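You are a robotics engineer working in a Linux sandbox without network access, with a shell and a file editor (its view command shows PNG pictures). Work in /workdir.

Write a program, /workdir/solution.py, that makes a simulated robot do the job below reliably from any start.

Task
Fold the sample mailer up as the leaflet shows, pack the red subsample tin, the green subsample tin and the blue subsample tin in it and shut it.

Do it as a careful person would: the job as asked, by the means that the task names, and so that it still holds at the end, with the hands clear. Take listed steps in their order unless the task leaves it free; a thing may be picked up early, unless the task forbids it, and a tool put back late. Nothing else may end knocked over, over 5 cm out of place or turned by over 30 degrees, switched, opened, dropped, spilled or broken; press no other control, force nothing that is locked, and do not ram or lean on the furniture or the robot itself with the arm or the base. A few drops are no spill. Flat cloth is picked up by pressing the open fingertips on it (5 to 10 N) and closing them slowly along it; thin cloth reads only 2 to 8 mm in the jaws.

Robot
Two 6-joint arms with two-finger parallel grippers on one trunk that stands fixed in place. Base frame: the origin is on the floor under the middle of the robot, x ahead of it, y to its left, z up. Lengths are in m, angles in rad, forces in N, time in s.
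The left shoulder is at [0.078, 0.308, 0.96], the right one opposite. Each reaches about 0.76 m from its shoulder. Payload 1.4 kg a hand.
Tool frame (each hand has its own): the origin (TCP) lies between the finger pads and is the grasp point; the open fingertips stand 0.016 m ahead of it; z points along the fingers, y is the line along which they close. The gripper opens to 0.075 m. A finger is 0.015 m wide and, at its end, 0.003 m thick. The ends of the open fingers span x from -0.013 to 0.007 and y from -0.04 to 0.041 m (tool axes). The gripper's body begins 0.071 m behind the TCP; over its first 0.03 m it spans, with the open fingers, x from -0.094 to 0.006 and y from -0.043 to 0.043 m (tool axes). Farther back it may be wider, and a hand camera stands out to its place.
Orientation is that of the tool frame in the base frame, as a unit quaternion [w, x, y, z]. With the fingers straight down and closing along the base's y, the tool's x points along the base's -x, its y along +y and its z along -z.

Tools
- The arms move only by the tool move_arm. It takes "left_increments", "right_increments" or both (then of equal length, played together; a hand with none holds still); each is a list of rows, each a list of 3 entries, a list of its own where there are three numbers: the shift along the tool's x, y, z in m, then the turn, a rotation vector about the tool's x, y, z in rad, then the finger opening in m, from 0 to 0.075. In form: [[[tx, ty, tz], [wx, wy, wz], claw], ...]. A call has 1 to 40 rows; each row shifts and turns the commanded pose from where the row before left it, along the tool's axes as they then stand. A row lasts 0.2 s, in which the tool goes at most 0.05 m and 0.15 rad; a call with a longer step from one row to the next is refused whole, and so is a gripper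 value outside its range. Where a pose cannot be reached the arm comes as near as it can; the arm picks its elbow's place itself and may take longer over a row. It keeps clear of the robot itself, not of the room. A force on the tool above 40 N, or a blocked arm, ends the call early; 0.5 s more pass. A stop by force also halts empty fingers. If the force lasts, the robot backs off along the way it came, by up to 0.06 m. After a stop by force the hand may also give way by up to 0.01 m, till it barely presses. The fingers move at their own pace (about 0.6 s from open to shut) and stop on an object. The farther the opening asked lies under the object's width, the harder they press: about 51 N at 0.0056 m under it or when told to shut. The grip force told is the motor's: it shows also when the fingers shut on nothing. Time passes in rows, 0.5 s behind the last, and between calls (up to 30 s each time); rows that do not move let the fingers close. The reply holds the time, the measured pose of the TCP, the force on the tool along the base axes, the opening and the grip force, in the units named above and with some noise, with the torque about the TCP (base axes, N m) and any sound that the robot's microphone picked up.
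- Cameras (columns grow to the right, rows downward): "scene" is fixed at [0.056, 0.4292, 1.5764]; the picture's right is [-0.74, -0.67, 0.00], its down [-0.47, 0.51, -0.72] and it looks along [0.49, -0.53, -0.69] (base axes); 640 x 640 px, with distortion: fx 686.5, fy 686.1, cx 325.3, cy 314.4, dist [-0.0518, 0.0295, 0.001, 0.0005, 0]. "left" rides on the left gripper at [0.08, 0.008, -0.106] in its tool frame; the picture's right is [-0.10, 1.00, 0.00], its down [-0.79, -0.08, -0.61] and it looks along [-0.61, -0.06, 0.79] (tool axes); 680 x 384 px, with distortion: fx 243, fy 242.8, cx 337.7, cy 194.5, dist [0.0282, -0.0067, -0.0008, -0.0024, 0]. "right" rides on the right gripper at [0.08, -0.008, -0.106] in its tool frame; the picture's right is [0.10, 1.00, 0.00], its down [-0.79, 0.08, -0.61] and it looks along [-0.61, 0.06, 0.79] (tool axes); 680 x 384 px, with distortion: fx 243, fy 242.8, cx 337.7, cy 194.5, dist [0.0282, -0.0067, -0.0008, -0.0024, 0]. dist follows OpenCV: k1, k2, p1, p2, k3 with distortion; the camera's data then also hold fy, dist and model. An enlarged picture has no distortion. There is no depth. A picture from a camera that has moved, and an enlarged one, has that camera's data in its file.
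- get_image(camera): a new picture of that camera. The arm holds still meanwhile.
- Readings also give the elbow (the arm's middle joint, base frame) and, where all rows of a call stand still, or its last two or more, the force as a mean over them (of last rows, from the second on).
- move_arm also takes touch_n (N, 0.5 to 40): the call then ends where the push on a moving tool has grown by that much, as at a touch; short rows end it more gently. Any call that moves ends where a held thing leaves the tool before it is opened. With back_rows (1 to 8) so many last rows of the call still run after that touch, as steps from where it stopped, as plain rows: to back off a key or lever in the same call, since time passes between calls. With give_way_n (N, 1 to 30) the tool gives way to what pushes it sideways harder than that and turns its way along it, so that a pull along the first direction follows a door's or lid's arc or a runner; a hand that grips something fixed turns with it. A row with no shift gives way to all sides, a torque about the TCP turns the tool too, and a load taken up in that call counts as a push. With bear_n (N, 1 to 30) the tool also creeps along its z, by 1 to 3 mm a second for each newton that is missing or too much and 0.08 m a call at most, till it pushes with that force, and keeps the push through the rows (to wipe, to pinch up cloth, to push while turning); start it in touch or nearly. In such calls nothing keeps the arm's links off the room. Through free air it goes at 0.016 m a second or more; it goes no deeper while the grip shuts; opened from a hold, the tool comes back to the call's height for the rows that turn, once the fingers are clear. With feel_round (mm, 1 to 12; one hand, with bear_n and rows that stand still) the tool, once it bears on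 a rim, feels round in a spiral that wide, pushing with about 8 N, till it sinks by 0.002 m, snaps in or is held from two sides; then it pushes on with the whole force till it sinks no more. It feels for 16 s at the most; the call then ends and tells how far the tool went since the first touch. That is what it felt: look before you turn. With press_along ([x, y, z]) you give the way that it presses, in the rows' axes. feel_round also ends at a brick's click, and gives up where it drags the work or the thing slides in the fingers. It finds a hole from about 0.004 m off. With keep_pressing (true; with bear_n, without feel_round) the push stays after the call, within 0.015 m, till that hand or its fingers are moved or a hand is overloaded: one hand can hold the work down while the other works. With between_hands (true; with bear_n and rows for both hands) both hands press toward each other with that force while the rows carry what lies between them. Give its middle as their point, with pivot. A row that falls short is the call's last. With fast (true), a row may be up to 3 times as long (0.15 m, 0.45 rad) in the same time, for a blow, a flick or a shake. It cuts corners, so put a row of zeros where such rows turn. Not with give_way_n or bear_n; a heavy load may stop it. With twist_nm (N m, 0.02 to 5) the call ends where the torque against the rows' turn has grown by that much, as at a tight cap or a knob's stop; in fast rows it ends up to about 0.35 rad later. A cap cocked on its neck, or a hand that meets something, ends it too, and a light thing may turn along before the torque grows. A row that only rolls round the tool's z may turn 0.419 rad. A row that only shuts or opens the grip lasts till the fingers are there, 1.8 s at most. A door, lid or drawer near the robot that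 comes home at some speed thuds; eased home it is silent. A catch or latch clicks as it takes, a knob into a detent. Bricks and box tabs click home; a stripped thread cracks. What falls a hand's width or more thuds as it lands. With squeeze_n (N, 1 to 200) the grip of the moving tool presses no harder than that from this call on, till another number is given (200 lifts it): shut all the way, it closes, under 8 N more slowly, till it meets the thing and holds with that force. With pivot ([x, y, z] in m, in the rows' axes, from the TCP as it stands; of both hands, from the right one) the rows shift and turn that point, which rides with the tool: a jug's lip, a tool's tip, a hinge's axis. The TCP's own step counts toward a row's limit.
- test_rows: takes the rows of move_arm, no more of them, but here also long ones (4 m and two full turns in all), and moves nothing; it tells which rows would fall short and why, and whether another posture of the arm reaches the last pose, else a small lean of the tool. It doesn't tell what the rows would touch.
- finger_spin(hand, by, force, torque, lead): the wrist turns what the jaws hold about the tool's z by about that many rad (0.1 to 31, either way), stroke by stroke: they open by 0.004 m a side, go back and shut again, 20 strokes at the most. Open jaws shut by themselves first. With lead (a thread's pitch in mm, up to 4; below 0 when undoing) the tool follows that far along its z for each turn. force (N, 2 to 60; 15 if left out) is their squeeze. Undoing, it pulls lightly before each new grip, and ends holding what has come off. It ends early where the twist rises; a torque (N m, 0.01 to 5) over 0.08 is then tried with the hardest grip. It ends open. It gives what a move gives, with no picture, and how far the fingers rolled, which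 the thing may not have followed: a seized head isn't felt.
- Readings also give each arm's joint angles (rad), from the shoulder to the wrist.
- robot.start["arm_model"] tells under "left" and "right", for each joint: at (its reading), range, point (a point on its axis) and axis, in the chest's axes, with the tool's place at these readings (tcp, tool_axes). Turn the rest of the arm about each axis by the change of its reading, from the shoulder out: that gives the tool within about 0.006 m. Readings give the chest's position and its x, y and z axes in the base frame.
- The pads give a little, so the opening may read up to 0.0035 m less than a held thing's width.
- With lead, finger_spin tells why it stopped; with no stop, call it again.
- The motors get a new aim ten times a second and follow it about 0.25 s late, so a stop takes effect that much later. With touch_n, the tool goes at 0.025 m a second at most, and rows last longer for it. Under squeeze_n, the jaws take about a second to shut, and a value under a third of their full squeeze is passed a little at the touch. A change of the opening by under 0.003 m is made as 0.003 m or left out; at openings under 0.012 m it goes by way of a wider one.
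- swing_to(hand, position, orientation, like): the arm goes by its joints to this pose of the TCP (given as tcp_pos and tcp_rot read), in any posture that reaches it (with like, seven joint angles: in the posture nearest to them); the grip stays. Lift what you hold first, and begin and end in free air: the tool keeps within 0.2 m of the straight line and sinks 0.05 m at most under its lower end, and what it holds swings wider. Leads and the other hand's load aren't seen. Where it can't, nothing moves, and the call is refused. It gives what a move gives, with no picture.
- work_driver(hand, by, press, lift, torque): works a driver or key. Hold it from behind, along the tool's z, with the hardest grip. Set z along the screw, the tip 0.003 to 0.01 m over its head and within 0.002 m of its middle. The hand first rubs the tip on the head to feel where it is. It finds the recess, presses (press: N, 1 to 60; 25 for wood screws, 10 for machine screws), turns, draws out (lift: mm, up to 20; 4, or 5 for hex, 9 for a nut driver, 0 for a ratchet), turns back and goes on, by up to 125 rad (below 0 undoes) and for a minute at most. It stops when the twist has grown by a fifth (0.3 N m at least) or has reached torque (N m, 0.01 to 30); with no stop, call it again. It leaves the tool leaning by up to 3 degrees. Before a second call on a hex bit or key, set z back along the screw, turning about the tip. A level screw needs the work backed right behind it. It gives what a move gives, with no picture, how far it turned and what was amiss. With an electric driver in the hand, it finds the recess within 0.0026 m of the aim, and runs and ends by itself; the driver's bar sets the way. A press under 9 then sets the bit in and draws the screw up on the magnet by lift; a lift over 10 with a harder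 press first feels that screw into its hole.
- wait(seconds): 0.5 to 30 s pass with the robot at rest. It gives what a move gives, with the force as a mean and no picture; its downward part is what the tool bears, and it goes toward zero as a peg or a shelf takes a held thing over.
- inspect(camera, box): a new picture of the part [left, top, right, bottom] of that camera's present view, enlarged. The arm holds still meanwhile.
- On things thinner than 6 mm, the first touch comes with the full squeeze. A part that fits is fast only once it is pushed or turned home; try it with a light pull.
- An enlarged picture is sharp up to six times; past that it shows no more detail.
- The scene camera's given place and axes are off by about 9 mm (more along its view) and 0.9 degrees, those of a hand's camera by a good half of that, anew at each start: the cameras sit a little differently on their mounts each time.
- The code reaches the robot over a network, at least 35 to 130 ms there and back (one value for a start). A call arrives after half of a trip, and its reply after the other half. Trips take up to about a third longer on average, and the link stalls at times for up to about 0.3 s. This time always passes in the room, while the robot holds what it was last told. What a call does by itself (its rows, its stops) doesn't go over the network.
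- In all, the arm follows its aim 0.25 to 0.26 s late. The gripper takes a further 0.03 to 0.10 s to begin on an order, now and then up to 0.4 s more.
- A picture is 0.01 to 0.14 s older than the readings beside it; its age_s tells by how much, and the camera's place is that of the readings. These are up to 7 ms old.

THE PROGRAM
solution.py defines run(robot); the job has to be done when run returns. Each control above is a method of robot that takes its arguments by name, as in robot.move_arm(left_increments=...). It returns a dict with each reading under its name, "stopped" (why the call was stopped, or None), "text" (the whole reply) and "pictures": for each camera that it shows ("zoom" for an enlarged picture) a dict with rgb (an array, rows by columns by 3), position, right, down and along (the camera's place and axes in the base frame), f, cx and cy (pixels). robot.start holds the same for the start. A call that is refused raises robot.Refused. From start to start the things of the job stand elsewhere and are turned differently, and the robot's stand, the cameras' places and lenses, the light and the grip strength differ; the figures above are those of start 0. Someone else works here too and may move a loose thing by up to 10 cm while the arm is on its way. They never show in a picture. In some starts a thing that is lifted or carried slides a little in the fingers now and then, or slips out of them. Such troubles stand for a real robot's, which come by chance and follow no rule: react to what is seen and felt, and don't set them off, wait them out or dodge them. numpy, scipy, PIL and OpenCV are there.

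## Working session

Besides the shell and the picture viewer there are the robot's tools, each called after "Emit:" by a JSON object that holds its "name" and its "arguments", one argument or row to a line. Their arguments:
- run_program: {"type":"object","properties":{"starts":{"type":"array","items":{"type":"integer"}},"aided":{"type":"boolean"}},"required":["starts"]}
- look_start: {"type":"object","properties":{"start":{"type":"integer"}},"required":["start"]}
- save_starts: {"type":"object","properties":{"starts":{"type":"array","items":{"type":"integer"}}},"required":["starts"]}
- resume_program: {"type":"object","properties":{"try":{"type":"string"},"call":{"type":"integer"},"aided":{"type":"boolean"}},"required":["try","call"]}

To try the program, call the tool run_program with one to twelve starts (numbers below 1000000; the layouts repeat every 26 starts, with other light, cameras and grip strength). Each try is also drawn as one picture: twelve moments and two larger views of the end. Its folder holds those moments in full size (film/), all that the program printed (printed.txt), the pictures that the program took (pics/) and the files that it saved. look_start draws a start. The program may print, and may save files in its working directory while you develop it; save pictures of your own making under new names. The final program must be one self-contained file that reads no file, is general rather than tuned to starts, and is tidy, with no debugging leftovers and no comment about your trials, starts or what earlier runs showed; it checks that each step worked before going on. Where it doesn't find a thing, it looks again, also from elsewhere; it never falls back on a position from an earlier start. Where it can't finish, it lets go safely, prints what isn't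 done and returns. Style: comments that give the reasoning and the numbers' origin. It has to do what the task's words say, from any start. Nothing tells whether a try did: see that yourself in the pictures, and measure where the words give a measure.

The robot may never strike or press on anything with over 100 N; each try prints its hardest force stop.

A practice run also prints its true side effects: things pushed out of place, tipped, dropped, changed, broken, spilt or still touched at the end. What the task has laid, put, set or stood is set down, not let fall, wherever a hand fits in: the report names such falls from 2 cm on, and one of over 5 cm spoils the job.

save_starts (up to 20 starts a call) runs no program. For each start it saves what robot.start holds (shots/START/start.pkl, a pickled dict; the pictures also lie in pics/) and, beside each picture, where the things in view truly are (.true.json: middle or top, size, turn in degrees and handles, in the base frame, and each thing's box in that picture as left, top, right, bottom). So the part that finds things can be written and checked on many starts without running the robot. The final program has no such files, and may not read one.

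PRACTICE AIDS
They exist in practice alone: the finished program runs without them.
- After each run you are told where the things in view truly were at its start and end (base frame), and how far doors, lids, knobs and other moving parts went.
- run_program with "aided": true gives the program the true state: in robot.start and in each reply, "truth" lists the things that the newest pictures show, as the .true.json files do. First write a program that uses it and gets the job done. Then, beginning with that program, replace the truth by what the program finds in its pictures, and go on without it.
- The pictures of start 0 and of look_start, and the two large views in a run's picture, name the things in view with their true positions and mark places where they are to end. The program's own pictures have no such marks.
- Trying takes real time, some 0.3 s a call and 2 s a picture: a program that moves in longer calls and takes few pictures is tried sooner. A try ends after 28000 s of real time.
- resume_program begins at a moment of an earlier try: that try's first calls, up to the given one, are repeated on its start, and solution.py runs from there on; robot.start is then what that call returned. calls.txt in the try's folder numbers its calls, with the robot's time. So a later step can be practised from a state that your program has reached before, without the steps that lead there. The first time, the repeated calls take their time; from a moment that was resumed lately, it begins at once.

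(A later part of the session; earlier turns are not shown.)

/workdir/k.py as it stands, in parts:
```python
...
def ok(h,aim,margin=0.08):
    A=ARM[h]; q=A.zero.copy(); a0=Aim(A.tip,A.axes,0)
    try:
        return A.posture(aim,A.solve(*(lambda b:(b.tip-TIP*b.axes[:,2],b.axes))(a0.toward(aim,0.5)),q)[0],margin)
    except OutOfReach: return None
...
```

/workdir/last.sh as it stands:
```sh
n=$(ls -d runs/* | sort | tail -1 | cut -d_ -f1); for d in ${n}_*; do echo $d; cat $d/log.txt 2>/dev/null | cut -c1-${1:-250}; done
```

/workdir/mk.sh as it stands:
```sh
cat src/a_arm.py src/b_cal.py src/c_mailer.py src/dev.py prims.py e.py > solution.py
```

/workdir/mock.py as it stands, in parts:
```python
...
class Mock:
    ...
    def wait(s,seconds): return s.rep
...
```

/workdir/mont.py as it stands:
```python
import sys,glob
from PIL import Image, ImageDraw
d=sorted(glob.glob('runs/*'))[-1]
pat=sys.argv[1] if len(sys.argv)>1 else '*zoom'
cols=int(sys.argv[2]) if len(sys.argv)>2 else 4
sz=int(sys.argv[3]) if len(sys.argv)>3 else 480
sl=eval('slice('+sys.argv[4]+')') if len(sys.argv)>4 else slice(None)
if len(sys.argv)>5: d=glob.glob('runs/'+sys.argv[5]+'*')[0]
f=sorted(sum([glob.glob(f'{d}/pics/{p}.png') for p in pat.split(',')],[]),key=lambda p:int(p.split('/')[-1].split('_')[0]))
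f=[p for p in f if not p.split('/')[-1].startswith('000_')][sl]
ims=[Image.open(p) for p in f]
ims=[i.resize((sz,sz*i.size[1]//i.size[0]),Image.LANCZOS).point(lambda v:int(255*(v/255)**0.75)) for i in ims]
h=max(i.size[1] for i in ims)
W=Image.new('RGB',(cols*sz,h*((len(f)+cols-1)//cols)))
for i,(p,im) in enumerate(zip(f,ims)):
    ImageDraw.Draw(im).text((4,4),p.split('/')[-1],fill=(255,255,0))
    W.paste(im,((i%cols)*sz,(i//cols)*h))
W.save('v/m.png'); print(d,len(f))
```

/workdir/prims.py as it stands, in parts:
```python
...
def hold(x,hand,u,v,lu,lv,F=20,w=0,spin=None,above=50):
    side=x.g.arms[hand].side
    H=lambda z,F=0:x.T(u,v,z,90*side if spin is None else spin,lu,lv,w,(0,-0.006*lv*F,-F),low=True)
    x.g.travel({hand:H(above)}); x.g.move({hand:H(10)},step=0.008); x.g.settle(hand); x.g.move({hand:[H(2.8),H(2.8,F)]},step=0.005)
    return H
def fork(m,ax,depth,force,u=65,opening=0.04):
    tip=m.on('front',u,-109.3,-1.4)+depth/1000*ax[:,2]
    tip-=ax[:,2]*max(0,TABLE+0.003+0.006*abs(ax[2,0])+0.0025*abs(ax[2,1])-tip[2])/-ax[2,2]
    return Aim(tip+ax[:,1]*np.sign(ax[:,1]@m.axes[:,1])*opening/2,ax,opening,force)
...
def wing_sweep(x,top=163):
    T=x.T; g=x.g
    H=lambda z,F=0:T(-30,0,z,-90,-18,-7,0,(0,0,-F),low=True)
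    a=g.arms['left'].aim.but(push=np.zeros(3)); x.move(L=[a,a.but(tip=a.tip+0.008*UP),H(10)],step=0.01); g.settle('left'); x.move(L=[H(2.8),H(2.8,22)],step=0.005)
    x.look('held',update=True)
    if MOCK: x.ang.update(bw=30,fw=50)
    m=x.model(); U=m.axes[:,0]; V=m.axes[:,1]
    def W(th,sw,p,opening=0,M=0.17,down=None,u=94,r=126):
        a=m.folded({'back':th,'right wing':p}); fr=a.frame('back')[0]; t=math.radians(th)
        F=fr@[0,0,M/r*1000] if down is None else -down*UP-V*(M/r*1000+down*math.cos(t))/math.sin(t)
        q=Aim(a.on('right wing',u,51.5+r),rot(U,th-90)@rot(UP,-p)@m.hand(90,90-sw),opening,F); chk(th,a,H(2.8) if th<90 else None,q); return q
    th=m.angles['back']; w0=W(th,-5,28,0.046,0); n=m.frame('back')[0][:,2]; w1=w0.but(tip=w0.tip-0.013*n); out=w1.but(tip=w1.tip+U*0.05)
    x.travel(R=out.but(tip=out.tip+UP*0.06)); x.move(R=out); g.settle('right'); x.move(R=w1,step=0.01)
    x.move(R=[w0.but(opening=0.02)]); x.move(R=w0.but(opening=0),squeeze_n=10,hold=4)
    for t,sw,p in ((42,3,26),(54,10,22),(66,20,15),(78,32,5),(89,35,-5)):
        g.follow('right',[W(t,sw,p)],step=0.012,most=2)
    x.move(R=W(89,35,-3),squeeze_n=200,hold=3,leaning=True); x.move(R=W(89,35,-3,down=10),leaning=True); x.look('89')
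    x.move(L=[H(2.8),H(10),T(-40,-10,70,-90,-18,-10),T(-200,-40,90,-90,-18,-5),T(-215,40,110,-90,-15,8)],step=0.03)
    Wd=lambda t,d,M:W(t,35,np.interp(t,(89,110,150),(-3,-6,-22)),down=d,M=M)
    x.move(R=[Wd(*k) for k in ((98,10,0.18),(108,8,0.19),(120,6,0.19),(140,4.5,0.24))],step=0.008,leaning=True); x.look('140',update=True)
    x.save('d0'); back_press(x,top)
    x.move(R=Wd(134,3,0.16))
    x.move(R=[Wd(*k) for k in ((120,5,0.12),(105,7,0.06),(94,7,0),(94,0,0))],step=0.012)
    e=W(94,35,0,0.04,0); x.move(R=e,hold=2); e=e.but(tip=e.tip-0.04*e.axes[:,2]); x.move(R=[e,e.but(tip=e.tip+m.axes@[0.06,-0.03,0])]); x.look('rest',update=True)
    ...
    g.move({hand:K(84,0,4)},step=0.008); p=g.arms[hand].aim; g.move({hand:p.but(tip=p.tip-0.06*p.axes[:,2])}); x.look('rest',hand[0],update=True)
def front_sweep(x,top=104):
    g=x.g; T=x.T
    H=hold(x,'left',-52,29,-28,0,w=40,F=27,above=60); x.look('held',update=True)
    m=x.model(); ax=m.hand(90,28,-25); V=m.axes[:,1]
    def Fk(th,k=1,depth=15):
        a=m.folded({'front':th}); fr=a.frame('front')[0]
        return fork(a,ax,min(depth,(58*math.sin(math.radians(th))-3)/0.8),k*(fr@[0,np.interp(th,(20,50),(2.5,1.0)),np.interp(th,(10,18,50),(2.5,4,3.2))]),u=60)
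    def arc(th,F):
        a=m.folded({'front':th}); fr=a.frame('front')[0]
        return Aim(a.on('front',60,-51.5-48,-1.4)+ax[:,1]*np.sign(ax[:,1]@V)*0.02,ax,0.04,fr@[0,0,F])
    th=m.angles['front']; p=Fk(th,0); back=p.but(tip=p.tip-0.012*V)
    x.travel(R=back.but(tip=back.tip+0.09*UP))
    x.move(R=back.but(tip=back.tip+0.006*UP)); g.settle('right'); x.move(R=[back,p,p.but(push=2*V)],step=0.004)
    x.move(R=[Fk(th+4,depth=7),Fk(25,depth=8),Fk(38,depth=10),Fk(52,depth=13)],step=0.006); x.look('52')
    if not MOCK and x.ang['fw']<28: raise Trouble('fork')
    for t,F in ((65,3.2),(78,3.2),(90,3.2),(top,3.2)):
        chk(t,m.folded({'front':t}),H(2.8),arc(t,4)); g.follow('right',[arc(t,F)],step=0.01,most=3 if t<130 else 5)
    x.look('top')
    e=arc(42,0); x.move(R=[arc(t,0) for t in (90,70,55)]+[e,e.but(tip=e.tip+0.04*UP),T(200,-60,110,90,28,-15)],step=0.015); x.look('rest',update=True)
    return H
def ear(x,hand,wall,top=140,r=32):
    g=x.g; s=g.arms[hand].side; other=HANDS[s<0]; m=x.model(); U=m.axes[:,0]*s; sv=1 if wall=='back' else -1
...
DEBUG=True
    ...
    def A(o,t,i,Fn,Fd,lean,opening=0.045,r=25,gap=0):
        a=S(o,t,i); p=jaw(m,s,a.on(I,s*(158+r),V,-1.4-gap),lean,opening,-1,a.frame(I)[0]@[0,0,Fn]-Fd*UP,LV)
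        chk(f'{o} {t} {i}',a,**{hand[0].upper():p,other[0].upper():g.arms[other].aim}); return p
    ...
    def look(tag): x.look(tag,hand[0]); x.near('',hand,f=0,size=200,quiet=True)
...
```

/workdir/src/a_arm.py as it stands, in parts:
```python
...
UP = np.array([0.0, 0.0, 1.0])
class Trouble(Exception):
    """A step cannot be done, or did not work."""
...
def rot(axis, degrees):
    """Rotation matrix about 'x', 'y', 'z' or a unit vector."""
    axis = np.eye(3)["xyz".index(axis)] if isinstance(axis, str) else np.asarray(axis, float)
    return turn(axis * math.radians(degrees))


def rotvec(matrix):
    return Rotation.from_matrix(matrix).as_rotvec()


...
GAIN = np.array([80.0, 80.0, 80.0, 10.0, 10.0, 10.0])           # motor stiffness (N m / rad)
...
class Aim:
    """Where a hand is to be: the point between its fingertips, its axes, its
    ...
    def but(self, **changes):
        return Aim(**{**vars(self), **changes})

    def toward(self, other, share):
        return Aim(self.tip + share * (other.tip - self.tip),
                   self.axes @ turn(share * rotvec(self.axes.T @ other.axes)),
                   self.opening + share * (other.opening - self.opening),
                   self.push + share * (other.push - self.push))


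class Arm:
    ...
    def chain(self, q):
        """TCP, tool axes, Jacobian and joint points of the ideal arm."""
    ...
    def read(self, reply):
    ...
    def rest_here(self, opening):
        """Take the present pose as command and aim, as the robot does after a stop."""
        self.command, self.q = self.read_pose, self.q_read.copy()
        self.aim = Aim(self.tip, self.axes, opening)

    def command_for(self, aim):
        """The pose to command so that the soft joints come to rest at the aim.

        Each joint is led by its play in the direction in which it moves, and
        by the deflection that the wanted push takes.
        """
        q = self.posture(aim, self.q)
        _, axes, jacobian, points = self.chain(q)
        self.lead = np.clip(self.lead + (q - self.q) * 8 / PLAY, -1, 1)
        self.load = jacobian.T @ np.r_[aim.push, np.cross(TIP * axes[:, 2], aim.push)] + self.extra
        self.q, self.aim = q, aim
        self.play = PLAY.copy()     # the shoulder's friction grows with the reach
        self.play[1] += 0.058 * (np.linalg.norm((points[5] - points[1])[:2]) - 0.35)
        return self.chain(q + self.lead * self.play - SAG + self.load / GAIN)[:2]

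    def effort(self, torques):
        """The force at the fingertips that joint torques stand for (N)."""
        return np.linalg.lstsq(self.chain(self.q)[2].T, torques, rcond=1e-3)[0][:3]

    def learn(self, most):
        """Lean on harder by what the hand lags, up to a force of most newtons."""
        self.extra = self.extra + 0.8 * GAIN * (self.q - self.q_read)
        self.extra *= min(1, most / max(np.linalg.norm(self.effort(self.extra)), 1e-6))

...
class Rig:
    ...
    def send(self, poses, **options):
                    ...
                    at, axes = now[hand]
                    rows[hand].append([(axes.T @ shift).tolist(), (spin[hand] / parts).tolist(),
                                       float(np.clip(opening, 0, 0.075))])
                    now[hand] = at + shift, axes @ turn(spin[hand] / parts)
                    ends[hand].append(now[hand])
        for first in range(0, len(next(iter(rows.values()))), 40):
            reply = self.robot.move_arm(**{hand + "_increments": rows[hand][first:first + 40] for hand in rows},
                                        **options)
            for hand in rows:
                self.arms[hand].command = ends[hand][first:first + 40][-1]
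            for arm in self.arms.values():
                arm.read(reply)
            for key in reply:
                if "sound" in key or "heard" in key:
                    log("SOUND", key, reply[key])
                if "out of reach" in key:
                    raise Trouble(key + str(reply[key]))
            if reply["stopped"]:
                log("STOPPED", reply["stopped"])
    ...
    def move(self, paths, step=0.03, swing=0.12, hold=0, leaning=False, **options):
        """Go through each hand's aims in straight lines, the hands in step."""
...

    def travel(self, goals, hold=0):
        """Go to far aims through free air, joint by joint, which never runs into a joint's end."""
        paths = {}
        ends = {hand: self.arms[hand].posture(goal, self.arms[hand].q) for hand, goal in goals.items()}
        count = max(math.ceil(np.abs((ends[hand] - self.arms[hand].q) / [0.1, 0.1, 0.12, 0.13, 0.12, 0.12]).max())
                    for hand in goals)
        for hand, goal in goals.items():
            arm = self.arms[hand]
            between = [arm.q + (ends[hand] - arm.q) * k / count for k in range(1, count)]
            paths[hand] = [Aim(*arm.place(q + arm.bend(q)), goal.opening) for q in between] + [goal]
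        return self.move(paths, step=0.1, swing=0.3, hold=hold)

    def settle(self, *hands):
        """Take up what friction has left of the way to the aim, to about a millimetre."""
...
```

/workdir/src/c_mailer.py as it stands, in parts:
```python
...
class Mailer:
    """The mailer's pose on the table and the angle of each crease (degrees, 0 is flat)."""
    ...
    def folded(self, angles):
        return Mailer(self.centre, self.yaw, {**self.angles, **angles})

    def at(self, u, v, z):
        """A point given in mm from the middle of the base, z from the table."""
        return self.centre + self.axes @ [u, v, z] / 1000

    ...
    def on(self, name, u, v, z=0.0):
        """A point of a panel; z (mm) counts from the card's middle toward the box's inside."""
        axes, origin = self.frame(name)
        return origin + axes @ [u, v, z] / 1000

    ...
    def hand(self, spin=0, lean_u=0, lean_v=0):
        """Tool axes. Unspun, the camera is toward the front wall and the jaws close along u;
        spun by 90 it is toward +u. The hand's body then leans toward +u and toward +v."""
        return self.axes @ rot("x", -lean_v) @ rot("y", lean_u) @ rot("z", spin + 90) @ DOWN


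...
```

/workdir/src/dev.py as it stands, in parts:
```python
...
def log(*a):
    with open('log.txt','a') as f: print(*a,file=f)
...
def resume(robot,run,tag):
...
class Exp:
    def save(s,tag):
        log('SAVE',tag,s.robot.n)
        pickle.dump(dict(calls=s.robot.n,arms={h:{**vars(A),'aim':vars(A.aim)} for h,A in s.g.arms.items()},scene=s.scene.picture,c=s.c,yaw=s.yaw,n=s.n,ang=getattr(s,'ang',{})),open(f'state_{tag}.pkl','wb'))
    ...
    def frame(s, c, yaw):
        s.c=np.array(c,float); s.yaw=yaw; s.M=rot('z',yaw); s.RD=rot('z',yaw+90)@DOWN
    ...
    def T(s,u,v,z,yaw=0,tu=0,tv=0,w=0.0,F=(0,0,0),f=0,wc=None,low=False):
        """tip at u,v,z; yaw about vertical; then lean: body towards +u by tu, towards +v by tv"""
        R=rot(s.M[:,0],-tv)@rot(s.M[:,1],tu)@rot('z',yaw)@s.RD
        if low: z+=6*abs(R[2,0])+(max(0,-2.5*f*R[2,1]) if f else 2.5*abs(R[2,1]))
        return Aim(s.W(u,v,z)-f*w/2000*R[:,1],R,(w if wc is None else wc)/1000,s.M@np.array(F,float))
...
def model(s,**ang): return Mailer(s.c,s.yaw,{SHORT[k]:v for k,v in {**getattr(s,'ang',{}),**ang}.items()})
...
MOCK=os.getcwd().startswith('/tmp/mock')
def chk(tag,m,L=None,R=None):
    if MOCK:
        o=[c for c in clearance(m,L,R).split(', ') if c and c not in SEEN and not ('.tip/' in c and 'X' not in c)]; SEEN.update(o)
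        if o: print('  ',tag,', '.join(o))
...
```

```bash
cd /workdir && cp prims.py old/prims_056.py && python3 - <<'E'
import re
s=open('src/a_arm.py').read()
s=s.replace('''    def travel(self, goals, hold=0):''','''    def crank(self, hand, path, first, last, lead=10.0, most=4.0, **options):
        """Swing a flap along path(angle), never aiming more than lead degrees ahead of the hand.

        A soft arm that aims far ahead cuts the corner and slips off the flap.
        Returns the angle that the hand has got to.
        """
        arm = self.arms[hand]
        angles = np.arange(first, last + lead, 2.0)
        tips = np.array([path(angle).tip for angle in angles])
        now, stalled = first, 0
        while now < last - 3 and stalled < 5:
            if self.move({hand: path(min(now + lead, last))}, step=0.008, leaning=True, **options):
                break
            arm.learn(most)
            reached = angles[np.linalg.norm(tips - arm.tip, axis=1).argmin()]
            now, stalled = max(now, reached), 0 if reached > now else stalled + 1
            if DEBUG: log(f"  {now:.0f}", np.round((arm.tip - arm.aim.tip) * 1000), np.round(arm.effort(arm.load), 1))
        return now

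    def travel(self, goals, hold=0):''')
open('src/a_arm.py','w').write(s)
s=open('prims.py').read()
def rep(name,new):
    global s
    m=re.search(r'^def '+name+r'\(.*?(?=^\S)',s+'\nX',re.S|re.M); a=s.index('def '+name+'('); m=re.search(r'\n(?=\S)',s[a:]); b=a+m.end() if m else len(s)
    s=s[:a]+new.strip('\n')+'\n'+s[b:]
rep('front_sweep','''
def front_sweep(x,top=104):
    g=x.g; T=x.T
    H=hold(x,'left',-25,29,-24,0,w=40,F=27,above=60); x.look('held',update=True)
    m=x.model(); V=m.axes[:,1]; th=m.angles['front']; W=0.026
    def Fk(t,k=1):
        ax=m.hand(90,np.interp(t,(40,90),(12,28)),-40); a=m.folded({'front':t}); fr=a.frame('front')[0]
        F=k*(fr@[0,np.interp(t,(20,50),(1.5,0)),np.interp(t,(th,th+10,50),(1.5,3.5,3.2))])
        p=fork(a,ax,np.interp(t,(th,50),(8,10)),F,u=40,opening=W)
        q=Aim(a.on('front',40,-51.5-48,-1.4)+ax[:,1]*np.sign(ax[:,1]@V)*W/2,ax,W,F)
        p=p.toward(q,np.interp(t,(40,55),(0,1))); chk(t,a,H(2.8),p); return p
    p=Fk(th,0); back=p.but(tip=p.tip-0.014*V)
    x.travel(R=back.but(tip=back.tip+0.07*UP))
    x.move(R=back.but(tip=back.tip+0.006*UP)); g.settle('right'); x.move(R=[back,p,p.but(push=1.5*V)],step=0.004)
    g.crank('right',Fk,th,50); x.look('50')
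    if not MOCK and x.ang['fw']<35: raise Trouble('fork')
    g.crank('right',Fk,50,top,lead=16)
    x.look('top')
    e=Fk(40,0); x.move(R=[Fk(t,0) for t in (90,70,55)]+[e,e.but(tip=e.tip-0.015*V),e.but(tip=e.tip-0.015*V+0.04*UP),T(200,-60,110,90,28,-15)],step=0.015); x.look('rest',update=True)
    return H
''')
s=s.replace('''x.save('d0'); back_press(x,top)''','''x.save('d0'); back_press(x,Wd,top)''')
rep('back_press','''
def back_press(x,Wd,top=163):
    g=x.g; m=x.model(); V=m.axes[:,1]
    def P(th,F=0,gap=0):
        a=m.folded({'back':th}); p=Aim(a.on('back',-45,51.5+45,-1.4-gap)+0.003*UP,m.hand(-90,-25,3),0,-F*(UP+V*np.interp(th,(130,150),(0.27,0.05))))
        chk(f'P{th}',a,p,Wd(min(th,150),0,0)); return p
    p=P(134,0,8); out=p.but(tip=p.tip+0.02*UP+0.01*V)
    x.move(L=[out.but(tip=out.tip-0.1*m.axes[:,0]+0.02*UP),out,p]); x.move(L=[P(136),P(140,7)],step=0.005); x.look('on')
    for t,F in ((150,13),(157,18),(top,22)):
        x.move(L=P(t,F),R=Wd(min(t,150),1.5,0.08),step=0.004); x.look(str(t))
    x.move(L=[P(152,6),P(140,4)],R=[Wd(146,2,0.1),Wd(138,3,0.15)],step=0.006); x.look('back')
    x.move(L=[P(136),p,out,out.but(tip=out.tip-0.1*m.axes[:,0]+0.02*UP),x.T(-240,20,110,-90,-20,0)],step=0.02); x.look('left')
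''')
open('prims.py','w').write(s)
open('rp.py','w').write('''import re
def rep(path,name,new):
    s=open(path).read(); a=s.index('def '+name+'('); m=re.search(r'\\n(?=\\S)',s[a:]); b=a+m.end() if m else len(s)
    open(path,'w').write(s[:a]+new.strip('\\n')+'\\n'+s[b:])
def sub(path,old,new):
    s=open(path).read(); assert s.count(old)==1,(s.count(old),old); open(path,'w').write(s.replace(old,new))
''')
E
sh mk.sh; python3 mock.py 15 | cut -c1-200
```

```text
   10.7 R.tip/front X8
   12.7 R.tip/front X9
   28.7 R.tip/front X7
   36.7 R.tip/front X6
   62.0 R.tip/front X10
   68.0 R.tip/front X11
   72.0 R.tip/front X12
   74.0 R.tip/front X13
   78.0 R.tip/front X14
   84.0 R.tip/front X0
   88.0 LR tip 25
   90.0 LR tip 23
   92.0 LR tip 22
   94.0 R.tip/front X1, LR tip 20
   96.0 LR tip 19
   98.0 LR tip 17
   100.0 LR tip 16
   102.0 LR tip 15
   104.0 LR tip 13
   106.0 LR tip 12
   108.0 LR tip 11
   110.0 LR tip 10
   112.0 LR tip 9
   114.0 LR tip 8
   116.0 LR tip 7
   118.0 L.body/front 5, LR tip 6
   42 R.tip/right wing X9, R.fing/right wing X11
   78 R.fing/right wing X10
   89 R.fing/right wing 1
   P134 R.tip/right wing X1, R.fing/right wing 2
   P150 R.fing/right wing 5
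   H50 L.tip/front X9, L.fing/front 3
15 ok 51 92
```

```bash
cd /workdir && sed -i "s/H=hold(x,'left',-25,29,-24,0,w=40,F=27,above=60)/H=hold(x,'left',-32,29,-25,0,w=40,F=27,above=60)/" prims.py && sh mk.sh && python3 mock.py 15 | tail -1
```

```text
15 ok 51 92
```

Emit:
{"name": "resume_program", "arguments": {
  "try": "043_start15",
  "call": 50,
  "aided": true
}}

```text
start 15: the program crashed; ended at 114 s after 18 calls; force stops 0; side effects: mailer is still touched; mailer front is still touched; picture: runs/057_start15/film.png
truly, at the start (base frame, m): sample mailer middle [0.427, -0.042, 0.741], turned -97.0 degrees; subsample tin middle [0.498, 0.216, 0.749], turned -120.0 degrees; sample mailer inside top [0.431, -0.042, 0.743], turned -97.0 degrees; subsample tin middle [0.609, 0.157, 0.749], turned -179.0 degrees; subsample tin middle [0.563, -0.313, 0.749], turned -100.0 degrees; sample mailer left front ear middle [0.361, 0.079, 0.741], turned to -0.0 degrees (shut 90.0, open 0.0); sample mailer left inner wall middle [0.448, 0.144, 0.741], turned to -0.0 degrees (shut 90.0, open 0.0); sample mailer left wall top middle [0.445, 0.112, 0.741], turned to -0.0 degrees (shut 90.0, open 0.0); sample mailer left outer wall middle [0.441, 0.08, 0.741], turned to -0.0 degrees (shut 90.0, open 0.0); sample mailer right front ear middle [0.336, -0.144, 0.741], turned to -0.0 degrees (shut 90.0, open 0.0); sample mailer front wall middle [0.347, -0.032, 0.741], turned to 0.0 degrees (shut 90.0, open 0.0); sample mailer right outer wall middle [0.413, -0.163, 0.741], turned to -0.0 degrees (shut 90.0, open 0.0); sample mailer left back ear middle [0.518, 0.061, 0.741], turned to 0.0 degrees (shut 90.0, open 0.0); sample mailer right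 wall top middle [0.409, -0.195, 0.741], turned to -0.0 degrees (shut 90.0, open 0.0); sample mailer right inner wall middle [0.406, -0.227, 0.741], turned to -0.0 degrees (shut 90.0, open 0.0); sample mailer right back ear middle [0.493, -0.162, 0.741], turned to 0.0 degrees (shut 90.0, open 0.0)
truly, at the end (base frame, m): sample mailer middle [0.438, -0.045, 0.748], turned -91.0 degrees; sample mailer inside top [0.442, -0.045, 0.749], turned -91.0 degrees; subsample tin middle [0.609, 0.157, 0.749], turned -179.0 degrees; subsample tin middle [0.563, -0.313, 0.749], turned -100.0 degrees; sample mailer front wall middle [0.362, -0.044, 0.769], turned to 23.6 degrees (shut 90.0, open 0.0); sample mailer back wall middle [0.517, -0.046, 0.75], turned to 24.5 degrees (shut 90.0, open 0.0); sample mailer left back ear middle [0.516, 0.067, 0.75], turned to 0.3 degrees (shut 90.0, open 0.0); sample mailer left outer wall middle [0.439, 0.078, 0.748], turned to 1.1 degrees (shut 90.0, open 0.0); sample mailer right front ear middle [0.362, -0.157, 0.769], turned to 0.1 degrees (shut 90.0, open 0.0); sample mailer left wall top middle [0.439, 0.11, 0.749], turned to -0.8 degrees (shut 90.0, open 0.0); sample mailer left front ear middle [0.364, 0.068, 0.768], turned to 0.0 degrees (shut 90.0, open 0.0); sample mailer lid middle [0.592, -0.046, 0.774], turned to 0.1 degrees (shut 90.0, open 0.0); sample mailer left lid wing middle [0.593, 0.057, 0.774], turned to 0.5 degrees (shut 90.0, open 0.0); sample mailer right outer wall middle [0.437, -0.167, 0.748], turned to 0.3 degrees (shut 90.0, open 0.0); sample mailer left inner wall middle [0.44, 0.141, 0.756], turned to 13.4 degrees (shut 90.0, open 0.0); sample mailer right back ear middle [0.514, -0.158, 0.75], turned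 to 0.0 degrees (shut 90.0, open 0.0)
truly, parts that move: sample mailer left front ear turns from 90 (shut) to 0 (open) degrees: -0 at the start, -0 to -0 on the way, 0 at the end; sample mailer left inner wall turns from 90 (shut) to 0 (open) degrees: -0 at the start, -0 to 13.4 on the way, 13.4 at the end; sample mailer left wall top turns from 90 (shut) to 0 (open) degrees: -0 at the start, -0.8 to -0 on the way, -0.8 at the end; sample mailer left outer wall turns from 90 (shut) to 0 (open) degrees: -0 at the start, -0 to 1.2 on the way, 1.1 at the end; sample mailer right front ear turns from 90 (shut) to 0 (open) degrees: -0 at the start, -0 to 0.1 on the way, 0.1 at the end; sample mailer front wall turns from 90 (shut) to 0 (open) degrees: 0 at the start, 0 to 23.6 on the way, 23.6 at the end; sample mailer right outer wall turns from 90 (shut) to 0 (open) degrees: -0 at the start, -0 to 1.1 on the way, 0.3 at the end; sample mailer left back ear turns from 90 (shut) to 0 (open) degrees: 0 at the start, 0 to 0.3 on the way, 0.3 at the end
Traceback (most recent call last):
  File "solution.py", line 995, in run
    front_sweep(x); x.save('c'); wing_sweep(x); x.save('d')
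    ~~~~~~~~~~~^^^
  File "solution.py", line 908, in front_sweep
    if not MOCK and x.ang['fw']<35: raise Trouble('fork')
                                    ^^^^^^^^^^^^^^^^^^^^^
<run_path>.Trouble: fork
```

```bash
cd /workdir && sh last.sh 200
```

```text
runs/057_start15
b | l e[1 -5 -1] w0.0 g41 F[4 8 -0] P[0.0 0.0 0.0] | r e[2 0 1] w0.0 g42 F[-0 -7 -1] P[0.0 0.0 0.0] | M[435, -41, 769] -96 t32 bw=32 fw=11 liw=13 riw=13
held | l e[2 -3 -9] w40.2 g1 F[3 5 26] P[0.0 -0.0 -27.0] | r e[2 1 1] w0.0 g42 F[-2 -5 -1] P[0.0 0.0 0.0] | M[427, -40, 741] -96 t0 bw=23
STOPPED stopped in row 2 (left hand): the arm was blocked (hand on something outside); the commanded pose is now the measured one
  23 [-2.  1.  3.] [ 2.6 -0.3  2.8]
  31 [-2. -4. -2.] [ 4.1  1.6 -0.7]
  37 [-2. -7. -3.] [ 4.5  1.9 -0.5]
  45 [-2. -7. -2.] [ 3.4 -1.  -0.3]
  47 [-3. -4. -2.] [ 3.7 -0.9 -0.2]
  47 [-2. -2. -2.] [ 5.2  0.7 -0.3]
  49 [-2. -1. -1.] [5.2 2.  0.4]
50 | l e[9 12 11] w39.9 g0 F[-1 -0 6] P[0.0 -0.0 -27.0] | r e[2 -2 -1] w26.3 g2 F[0 -3 -4] P[-2.6 5.0 0.4] | M[438, -45, 748] -91 t7 fw=24
```

```bash
cd /workdir && sed -n '50,62p' runs/057_start15/calls.txt | cut -c1-260; grep -h STOPPED runs/*/log.txt | cut -c1-130 | sed 's/row [0-9]*/row N/' | sort | uniq -c | sort -rn | head; grep -l "blocked" runs/*/log.txt
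```

```text
50 89.1 s inspect
51 89.2 s inspect
52 90.3 s move_arm
53 92.3 s move_arm
54 93.1 s move_arm
55 94.1 s move_arm
56 97.4 s move_arm
57 97.5 s inspect
58 100.8 s move_arm
59 101.7 s move_arm
60 106.9 s move_arm
61 108.0 s move_arm
62 109.0 s move_arm
      4 STOPPED stopped in row N (right hand): the force on the tool passed its limit at 40 N (the readings are from after the stop); the 
      3 STOPPED stopped in row N (right hand): the held thing left the tool; the commanded pose is now the measured one
      3 STOPPED stopped in row N (left hand): the arm was blocked (hand on something outside); the commanded pose is now the measured one
      2 STOPPED stopped in row N (left hand): the force on the tool passed its limit at 40 N (the readings are from after the stop); the c
      1 STOPPED stopped in row N (right hand): the arm was blocked (hand on something outside); the commanded pose is now the measured one
runs/033_start14/log.txt
runs/034_start14/log.txt
runs/036_start4/log.txt
runs/057_start15/log.txt
```

```bash
cd /workdir && python3 mont.py '*zoom' 3 480 -3,None
```

```text
runs/057_start15 3
```

View /workdir/v/m.png

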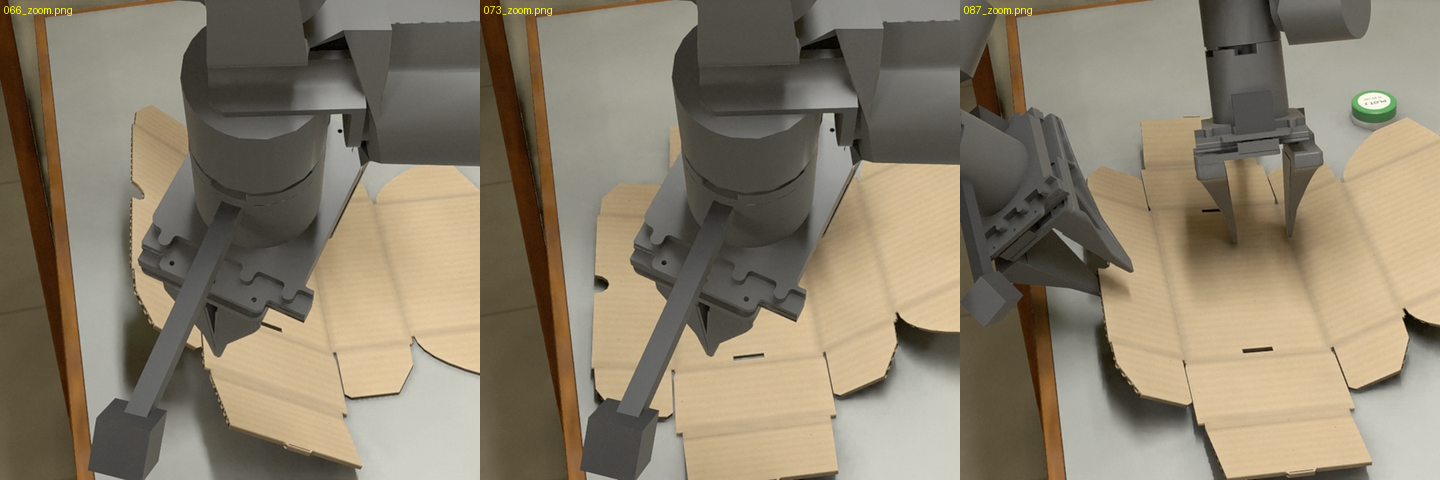

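```bash
cd /workdir && for r in 033_start14 034_start14 036_start4; do echo == $r; grep -B2 -A1 blocked runs/$r/log.txt | cut -c1-170; done; cat > s1.py <<'E'
exec(open('k.py').read())
m=Mailer((0.427,-0.04,0.74),-96); A=ARM['left']
np.set_printoptions(precision=3,suppress=True)
for u,v,lu,F in ((-52,29,-28,27),(-32,29,-25,27),(-30,0,-18,22),(-32,22,-10,22),(-32,22,0,22),(-32,22,-15,18)):
    a=Aim(m.at(u,v,3),m.hand(-90,lu,0),0.04,-F*UP); q=ok('left',a); A.q=q; c=A.command_for(a); t,R=A.chain(q)[:2]
    print(u,v,lu,F,'tau',A.load,'dq',A.load/GAIN,'dp',np.round((c[0]-t)*1000),'drot',np.linalg.norm(rotvec(R.T@c[1])))
E
python3 s1.py
```

```text
== 033_start14
free | l e[1 3 5] w36.0 g0 F[1 -1 -2] P[0.0 0.0 0.0] | r e[1 2 4] w0.0 g40 F[0 -1 -4] P[0.0 0.0 0.0] | M[416, -37, 742] -94 t1 fw=6
SAVE b 32
STOPPED stopped in row 10 (left hand): the arm was blocked (hand on something outside); the commanded pose is now the measured one
held | l e[0 0 0] w0.0 g40 F[-1 0 3] P[0.2 0.1 -20.1] | r e[0 3 4] w0.0 g39 F[0 1 -1] P[0.0 0.0 0.0] | M[416, -37, 741] -94 t0 fw=6
== 034_start14
under | l e[2 -6 -2] w0.0 g38 F[1 -1 6] P[-0.0 -0.0 -3.0] | r e[0 -1 0] w0.0 g40 F[2 5 -2] P[0.0 0.0 0.0] | M[414, -36, 756] -94 t15 fw=12
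dropped | l e[2 -0 1] w0.0 g38 F[1 -0 -4] P[0.0 0.0 0.0] | r e[0 0 -0] w0.0 g39 F[0 5 -1] P[0.0 0.0 0.0] | M[414, -36, 755] -94 t15 fw=15
STOPPED stopped in row 17 (left hand): the arm was blocked (hand on something outside); the commanded pose is now the measured one
held | l e[0 0 0] w0.0 g38 F[-3 -0 7] P[0.3 0.5 -25.5] | r e[0 0 0] w0.0 g39 F[1 0 -1] P[-1.5 -0.0 2.0] | M[419, -37, 750] -93 t6 bw=7 fw=15 l=5 low=3 rlw=15
== 036_start4
back sq | r e[-0 5 -1] w63.7 g18 F[-1 6 16] P[0.0 0.0 -20.0]
crack | r e[-1 -15 -13] w15.7 g0 F[0 4 11] P[0.0 -0.0 -20.0] | M[371, -65, 742] -80 t0 fw=5 riw=6
STOPPED stopped in row 4 (right hand): the arm was blocked (hand on something outside); the commanded pose is now the measured one
re | r e[-3 8 -6] w70.4 g0 F[1 -6 -1] P[0.0 0.0 0.0] | M[365, -64, 742] -81 t0 riw=6
-52 29 -28 27 tau [ 0.    12.936  7.189  1.109  1.118  0.02 ] dq [0.    0.162 0.09  0.111 0.112 0.002] dp [-75.  67. -88.] drot 0.3736721063723597
-32 29 -25 27 tau [ 0.    13.027  7.036  0.848  0.831 -0.005] dq [ 0.     0.163  0.088  0.085  0.083 -0.001] dp [-69.  63. -87.] drot 0.3389945729410375
-30 0 -18 22 tau [ 0.    10.127  5.39   0.41   0.243 -0.003] dq [ 0.     0.127  0.067  0.041  0.024 -0.   ] dp [-47.  43. -65.] drot 0.2292225404306812
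-32 22 -10 22 tau [ 0.    10.557  5.34   0.019 -0.22   0.001] dq [ 0.     0.132  0.067  0.002 -0.022  0.   ] dp [-43.  30. -72.] drot 0.19451666120154307
-32 22 0 22 tau [ 0.    10.542  4.946 -0.561 -0.774  0.001] dq [ 0.     0.132  0.062 -0.056 -0.077  0.   ] dp [-34.  13. -76.] drot 0.1505326649751699
-32 22 -15 18 tau [0.    8.675 4.539 0.269 0.093 0.002] dq [0.    0.108 0.057 0.027 0.009 0.   ] dp [-38.  32. -59.] drot 0.18528036320407176
```

```bash
cd /workdir && python3 - <<'E'
from rp import *
sub('prims.py',"H=hold(x,'left',-32,29,-25,0,w=40,F=27,above=60)","H=hold(x,'left',-38,24,-22,0,w=36,F=22,above=60)")
sub('src/a_arm.py',"""        self.q, self.aim = q, aim
""","""        self.load *= min(1, 0.135 / max(np.abs(self.load / GAIN).max(), 1e-9))     # more lag reads as a blocked arm
        self.q, self.aim = q, aim
""")
sub('src/a_arm.py',"""                for hand in rows:
                    self.arms[hand].rest_here(self.arms[hand].aim.opening)
""","""                raise Trouble(reply["stopped"])
""")
E
sh mk.sh && python3 mock.py 15 | grep -E "LR|ok|call"
```

```text
   86.0 LR tip 24
   88.0 LR tip 23
   90.0 LR tip 21
   92.0 LR tip 20
   94.0 R.tip/front X1, LR tip 18
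   96.0 LR tip 17
   98.0 LR tip 16
   100.0 LR tip 14
   102.0 LR tip 13
   104.0 LR tip 12
   106.0 LR tip 10
   108.0 LR tip 9
   110.0 LR tip 8
   112.0 LR tip 7
   114.0 L.body/front 6, LR tip 6
   116.0 L.body/front 4, LR tip 5
   118.0 L.body/front 3, LR tip 4
15 ok 51 92
```

Emit:
{"name": "resume_program", "arguments": {
  "try": "043_start15",
  "call": 50,
  "aided": true
}}

```text
start 15: the program ran to its end; ended at 192 s after 75 calls; force stops 0; side effects: mailer front is still touched; picture: runs/058_start15/film.png
truly, at the start (base frame, m): sample mailer middle [0.427, -0.042, 0.741], turned -97.0 degrees; subsample tin middle [0.498, 0.216, 0.749], turned -120.0 degrees; sample mailer inside top [0.431, -0.042, 0.743], turned -97.0 degrees; subsample tin middle [0.609, 0.157, 0.749], turned -179.0 degrees; subsample tin middle [0.563, -0.313, 0.749], turned -100.0 degrees; sample mailer left front ear middle [0.361, 0.079, 0.741], turned to -0.0 degrees (shut 90.0, open 0.0); sample mailer left inner wall middle [0.448, 0.144, 0.741], turned to -0.0 degrees (shut 90.0, open 0.0); sample mailer left wall top middle [0.445, 0.112, 0.741], turned to -0.0 degrees (shut 90.0, open 0.0); sample mailer left outer wall middle [0.441, 0.08, 0.741], turned to -0.0 degrees (shut 90.0, open 0.0); sample mailer right front ear middle [0.336, -0.144, 0.741], turned to -0.0 degrees (shut 90.0, open 0.0); sample mailer front wall middle [0.347, -0.032, 0.741], turned to 0.0 degrees (shut 90.0, open 0.0); sample mailer right outer wall middle [0.413, -0.163, 0.741], turned to -0.0 degrees (shut 90.0, open 0.0); sample mailer left back ear middle [0.518, 0.061, 0.741], turned to 0.0 degrees (shut 90.0, open 0.0); sample mailer right wall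 top middle [0.409, -0.195, 0.741], turned to -0.0 degrees (shut 90.0, open 0.0); sample mailer right inner wall middle [0.406, -0.227, 0.741], turned to -0.0 degrees (shut 90.0, open 0.0); sample mailer right back ear middle [0.493, -0.162, 0.741], turned to 0.0 degrees (shut 90.0, open 0.0)
truly, at the end (base frame, m): sample mailer middle [0.428, -0.042, 0.742], turned -97.0 degrees; subsample tin middle [0.498, 0.216, 0.749], turned -120.0 degrees; sample mailer inside top [0.432, -0.042, 0.743], turned -97.0 degrees; subsample tin middle [0.609, 0.157, 0.749], turned -179.0 degrees; subsample tin middle [0.563, -0.313, 0.749], turned -100.0 degrees; sample mailer left front ear middle [0.39, 0.076, 0.769], turned to 0.0 degrees (shut 90.0, open 0.0); sample mailer front wall middle [0.376, -0.035, 0.77], turned to 88.4 degrees (shut 90.0, open 0.0); sample mailer left outer wall middle [0.443, 0.08, 0.742], turned to 0.3 degrees (shut 90.0, open 0.0); sample mailer left wall top middle [0.448, 0.112, 0.742], turned to -0.8 degrees (shut 90.0, open 0.0); sample mailer left back ear middle [0.501, 0.062, 0.768], turned to -10.5 degrees (shut 90.0, open 0.0); sample mailer right lid wing middle [0.481, -0.153, 0.849], turned to -2.7 degrees (shut 90.0, open 0.0); sample mailer back wall middle [0.483, -0.049, 0.77], turned to 82.3 degrees (shut 90.0, open 0.0); sample mailer left inner wall middle [0.451, 0.142, 0.748], turned to 13.4 degrees (shut 90.0, open 0.0); sample mailer left lid wing middle [0.506, 0.052, 0.849], turned to 0.4 degrees (shut 90.0, open 0.0); sample mailer lid middle [0.493, -0.05, 0.849], turned to -0.1 degrees (shut 90.0, open 0.0); sample mailer right inner wall middle [0.405, -0.226, 0.748], turned to 13.1 degrees (shut 90.0, open 0.0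)
truly, parts that move: sample mailer left front ear turns from 90 (shut) to 0 (open) degrees: -0 at the start, -0 to -0 on the way, 0 at the end; sample mailer left inner wall turns from 90 (shut) to 0 (open) degrees: -0 at the start, -0 to 13.4 on the way, 13.4 at the end; sample mailer left wall top turns from 90 (shut) to 0 (open) degrees: -0 at the start, -0.8 to -0 on the way, -0.8 at the end; sample mailer left outer wall turns from 90 (shut) to 0 (open) degrees: -0 at the start, -0 to 1.2 on the way, 0.3 at the end; sample mailer right front ear turns from 90 (shut) to 0 (open) degrees: -0 at the start, -0 to 0.1 on the way, 0.1 at the end; sample mailer front wall turns from 90 (shut) to 0 (open) degrees: 0 at the start, 0 to 108.4 on the way, 88.4 at the end; sample mailer right outer wall turns from 90 (shut) to 0 (open) degrees: -0 at the start, -0 to 1.1 on the way, 0.3 at the end; sample mailer left back ear turns from 90 (shut) to 0 (open) degrees: 0 at the start, -23.6 to 0.3 on the way, -10.5 at the end
```

```bash
cd /workdir && sh last.sh 200
```

```text
runs/058_start15
b | l e[1 -5 -1] w0.0 g41 F[4 8 -0] P[0.0 0.0 0.0] | r e[2 0 1] w0.0 g42 F[-0 -7 -1] P[0.0 0.0 0.0] | M[435, -41, 769] -96 t32 bw=32 fw=11 liw=13 riw=13
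held | l e[4 -5 -4] w36.0 g0 F[2 5 23] P[0.0 0.0 -22.0] | r e[2 1 1] w0.0 g42 F[-2 -5 -1] P[0.0 0.0 0.0] | M[427, -40, 741] -96 t0
  21 [-2.  2.  0.] [ 2.6 -0.3  2.8]
  25 [-4.  3. -4.] [ 4.1 -0.1  1.8]
  33 [-2.  2. -0.] [ 4.6 -2.8  3.5]
  39 [-2.  1. -2.] [ 4.9 -2.7  1.4]
  49 [1. 1. 0.] [ 3.8 -4.   2.3]
50 | l e[4 -5 -5] w36.0 g0 F[1 4 24] P[0.0 0.0 -22.0] | r e[-1 1 0] w26.4 g2 F[-6 -4 -4] P[3.6 4.2 2.3] | M[427, -40, 741] -96 t0 fw=51
  66 [ 1. -0. -0.] [ 3.7 -4.1  2.1]
  80 [-1. -3. -0.] [ 3.  -3.6  2.3]
  98 [ 2. -3.  1.] [ 5.5 -1.4  0.8]
  106 [ 2. -0.  1.] [6.  0.9 1.6]
top | l e[3 -4 -5] w36.0 g0 F[2 3 25] P[0.0 0.0 -22.0] | r e[0 2 1] w26.3 g1 F[3 -7 2] P[-1.6 5.9 1.6] | M[427, -40, 741] -96 t0 fw=108
rest | l e[3 -4 -5] w36.0 g0 F[3 4 25] P[0.0 0.0 -22.0] | r e[0 2 1] w0.0 g42 F[-0 -5 -1] P[0.0 0.0 0.0] | M[427, -40, 741] -96 t0 fw=54
SAVE c 75
held | l e[3 -5 -4] w0.0 g42 F[3 1 22] P[-0.0 -0.0 -22.0] | r e[-2 -1 1] w0.0 g42 F[-1 -4 -0] P[0.0 0.0 0.0] | M[427, -40, 741] -96 t0
89 | l e[3 -7 -4] w0.0 g42 F[1 1 24] P[-0.0 -0.0 -22.0] | r e[3 5 -2] w2.0 g54 F[2 2 10] P[-0.2 -2.0 -8.0] | M[425, -40, 741] -97 t0 bw=81 l=7 rlw=-3 tf=-8
140 | l e[-1 -1 -3] w0.0 g41 F[-1 -9 -2] P[0.0 0.0 0.0] | r e[0 5 3] w2.0 g55 F[2 1 5] P[-0.2 1.7 0.1] | M[425, -39, 741] -95 t0 l=5 rlw=-17 tf=-1
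SAVE d0 100
on | l e[-0 6 -5] w0.0 g42 F[3 10 4] P[-0.0 -1.1 -7.0] | r e[0 3 2] w2.0 g54 F[1 -1 5] P[-0.2 1.7 0.1] | M[425, -39, 741] -95 t0 bw=137 l=3 lbe=-3 rbe=-3
150 | l e[0 8 -1] w0.0 g42 F[1 5 8] P[-0.0 -0.7 -13.0] | r e[0 6 6] w2.0 g53 F[0 3 3] P[0.0 1.3 -1.5] | M[425, -39, 741] -95 t0 bw=142 l=8 lbe=-10 rbe=-10 rlw=-20
157 | l e[1 8 1] w0.0 g41 F[1 6 17] P[-0.0 -0.9 -18.0] | r e[-0 4 4] w2.0 g54 F[-1 2 3] P[0.0 1.3 -1.5] | M[425, -39, 741] -95 t0 bw=145 l=6 lbe=-17 rbe=-17
163 | l e[2 8 2] w0.0 g42 F[1 4 26] P[0.0 -1.1 -22.0] | r e[-0 3 2] w2.0 g54 F[-2 -0 4] P[0.0 1.3 -1.5] | M[425, -39, 741] -95 t0 bw=148 l=2 lbe=-24 rbe=-24
back | l e[-4 -0 -3] w0.0 g42 F[-3 -6 4] P[-0.0 -0.6 -4.0] | r e[-1 0 -0] w2.0 g54 F[-2 -2 -3] P[0.0 1.6 -3.0] | M[422, -37, 741] -95 t0 bw=137 l=-1 lbe=-10 rbe=-10 rlw=-16
left | l e[-1 -3 1] w0.0 g42 F[1 7 0] P[0.0 0.0 0.0] | r e[-0 1 1] w2.0 g54 F[-2 -1 -2] P[0.0 1.6 -3.0] | M[422, -38, 741] -95 t0 bw=135 l=2
rest | l e[-2 -4 0] w0.0 g41 F[2 7 -1] P[0.0 0.0 0.0] | r e[2 -2 -2] w40.0 g0 F[-0 6 -0] P[0.0 0.0 0.0] | M[428, -42, 741] -99 t0 rlw=-3
SAVE d 118
pinch | l e[1 -2 -2] w2.6 g54 F[-0 -1 18] P[-0.0 -0.0 -18.0] | M[428, -42, 741] -97 t0 bw=82 fw=88 l=-0
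SAVE e 125
```

```bash
cd /workdir && cat > e.py <<'E'
def run(robot):
    x=resume(robot,'058','d0'); x.look('b',update=True); g=x.g
    m=x.model(); U=m.axes[:,0]; V=m.axes[:,1]
    def W(th,sw,p,opening=0,M=0.17,down=None,u=94,r=126):
        a=m.folded({'back':th,'right wing':p}); fr=a.frame('back')[0]; t=math.radians(th)
        F=fr@[0,0,M/r*1000] if down is None else -down*UP-V*(M/r*1000+down*math.cos(t))/math.sin(t)
        return Aim(a.on('right wing',u,51.5+r),rot(U,th-90)@rot(UP,-p)@m.hand(90,90-sw),opening,F)
    Wd=lambda t,d,M:W(t,35,np.interp(t,(89,110,150),(-3,-6,-22)),down=d,M=M)
    for i in range(4):
        x.robot.wait(seconds=30); x.look('w','r'); log(x.ang['bw'])
    x.move(R=Wd(134,3,0.16))
    x.move(R=[Wd(*k) for k in ((120,5,0.12),(105,7,0.06),(94,7,0),(94,0,0))],step=0.012)
    e=W(94,35,0,0.04,0); x.move(R=e,hold=2); e=e.but(tip=e.tip-0.04*e.axes[:,2]); x.move(R=[e,e.but(tip=e.tip+m.axes@[0.06,-0.03,0])]); x.look('rest',update=True)
    for i in range(2):
        x.robot.wait(seconds=30); x.look('w','r'); log(x.ang['bw'])
E
sh mk.sh && python3 mock.py 15 | grep -E "LR|ok|call"
```

```text
15 ok 4 6
```

Emit:
{"name": "resume_program", "arguments": {
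  "try": "058_start15",
  "call": 100,
  "aided": true
}}

```text
start 15: the program ran to its end; ended at 349 s after 18 calls; force stops 0; side effects: none; picture: runs/059_start15/film.png
truly, at the start (base frame, m): sample mailer middle [0.427, -0.042, 0.741], turned -97.0 degrees; subsample tin middle [0.498, 0.216, 0.749], turned -120.0 degrees; sample mailer inside top [0.431, -0.042, 0.743], turned -97.0 degrees; subsample tin middle [0.609, 0.157, 0.749], turned -179.0 degrees; subsample tin middle [0.563, -0.313, 0.749], turned -100.0 degrees; sample mailer left front ear middle [0.361, 0.079, 0.741], turned to -0.0 degrees (shut 90.0, open 0.0); sample mailer left inner wall middle [0.448, 0.144, 0.741], turned to -0.0 degrees (shut 90.0, open 0.0); sample mailer left wall top middle [0.445, 0.112, 0.741], turned to -0.0 degrees (shut 90.0, open 0.0); sample mailer left outer wall middle [0.441, 0.08, 0.741], turned to -0.0 degrees (shut 90.0, open 0.0); sample mailer right front ear middle [0.336, -0.144, 0.741], turned to -0.0 degrees (shut 90.0, open 0.0); sample mailer front wall middle [0.347, -0.032, 0.741], turned to 0.0 degrees (shut 90.0, open 0.0); sample mailer right outer wall middle [0.413, -0.163, 0.741], turned to -0.0 degrees (shut 90.0, open 0.0); sample mailer left back ear middle [0.518, 0.061, 0.741], turned to 0.0 degrees (shut 90.0, open 0.0); sample mailer right wall top middle [0.409, -0.195, 0.741], turned to -0.0 degrees (shut 90.0, open 0.0); sample mailer right inner wall middle [0.406, -0.227, 0.741], turned to -0.0 degrees (shut 90.0, open 0.0); sample mailer right back ear middle [0.493, -0.162, 0.741], turned to 0.0 degrees (shut 90.0, open 0.0)
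truly, at the end (base frame, m): sample mailer middle [0.415, -0.04, 0.741], turned -96.0 degrees; subsample tin middle [0.498, 0.216, 0.749], turned -120.0 degrees; sample mailer inside top [0.419, -0.04, 0.743], turned -96.0 degrees; subsample tin middle [0.609, 0.157, 0.749], turned -179.0 degrees; subsample tin middle [0.563, -0.313, 0.749], turned -100.0 degrees; sample mailer right lid wing middle [0.476, -0.15, 0.848], turned to 0.1 degrees (shut 90.0, open 0.0); sample mailer left lid wing middle [0.498, 0.055, 0.848], turned to 0.4 degrees (shut 90.0, open 0.0); sample mailer left inner wall middle [0.435, 0.145, 0.748], turned to 13.4 degrees (shut 90.0, open 0.0); sample mailer left back ear middle [0.484, 0.066, 0.768], turned to -1.3 degrees (shut 90.0, open 0.0); sample mailer left wall top middle [0.432, 0.114, 0.742], turned to -0.7 degrees (shut 90.0, open 0.0); sample mailer right inner wall middle [0.395, -0.224, 0.748], turned to 13.1 degrees (shut 90.0, open 0.0); sample mailer right back ear middle [0.46, -0.158, 0.768], turned to -1.3 degrees (shut 90.0, open 0.0); sample mailer right wall top middle [0.399, -0.194, 0.742], turned to -0.6 degrees (shut 90.0, open 0.0); sample mailer left outer wall middle [0.429, 0.082, 0.742], turned to 0.2 degrees (shut 90.0, open 0.0); sample mailer right outer wall middle [0.402, -0.162, 0.742], turned to 0.5 degrees (shut 90.0, open 0.0); sample mailer right front ear middle [0.336, -0.144, 0.764], turned to 0.1 degrees (shut 90.0, open 0.0)
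truly, parts that move: sample mailer left front ear turns from 90 (shut) to 0 (open) degrees: -0 at the start, -0 to -0 on the way, 0 at the end; sample mailer left inner wall turns from 90 (shut) to 0 (open) degrees: -0 at the start, -0 to 13.4 on the way, 13.4 at the end; sample mailer left wall top turns from 90 (shut) to 0 (open) degrees: -0 at the start, -0.8 to -0 on the way, -0.7 at the end; sample mailer left outer wall turns from 90 (shut) to 0 (open) degrees: -0 at the start, -0 to 1.2 on the way, 0.2 at the end; sample mailer right front ear turns from 90 (shut) to 0 (open) degrees: -0 at the start, -0 to 0.1 on the way, 0.1 at the end; sample mailer front wall turns from 90 (shut) to 0 (open) degrees: 0 at the start, 0 to 108.4 on the way, 53.3 at the end; sample mailer right outer wall turns from 90 (shut) to 0 (open) degrees: -0 at the start, -0 to 1.1 on the way, 0.5 at the end; sample mailer left back ear turns from 90 (shut) to 0 (open) degrees: 0 at the start, -1.3 to 0.3 on the way, -1.3 at the end
```

```bash
cd /workdir && sh last.sh 200
```

```text
runs/059_start15
b | l e[-1 -1 -3] w0.0 g41 F[-1 -9 -2] P[0.0 0.0 0.0] | r e[1 5 3] w2.0 g55 F[2 1 5] P[-0.2 1.7 0.1] | M[425, -39, 741] -95 t0 fw=54 l=5 liw=13 riw=13 rlw=-17
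w | r e[1 5 3] w2.0 g55 F[2 1 5] P[-0.2 1.7 0.1] | M[425, -39, 741] -95 t0 bw=136 rbe=-2
135.7
w | r e[1 5 3] w2.0 g55 F[2 1 5] P[-0.2 1.7 0.1] | M[425, -39, 741] -95 t0
135.9
w | r e[1 5 3] w2.0 g55 F[2 1 5] P[-0.2 1.7 0.1] | M[426, -39, 741] -95 t0
136.0
w | r e[1 5 3] w2.0 g55 F[2 1 5] P[-0.2 1.7 0.1] | M[426, -39, 741] -95 t0
136.0
rest | l e[-3 1 -4] w0.0 g42 F[1 -2 0] P[0.0 0.0 0.0] | r e[3 2 -2] w40.0 g0 F[1 5 -0] P[0.0 0.0 0.0] | M[415, -40, 741] -96 t0 rlw=0
w | r e[3 2 -2] w40.0 g0 F[1 6 -0] P[0.0 0.0 0.0] | M[415, -40, 741] -96 t0
136.0
w | r e[3 2 -2] w40.0 g0 F[1 6 -0] P[0.0 0.0 0.0] | M[415, -40, 741] -96 t0
136.0
```

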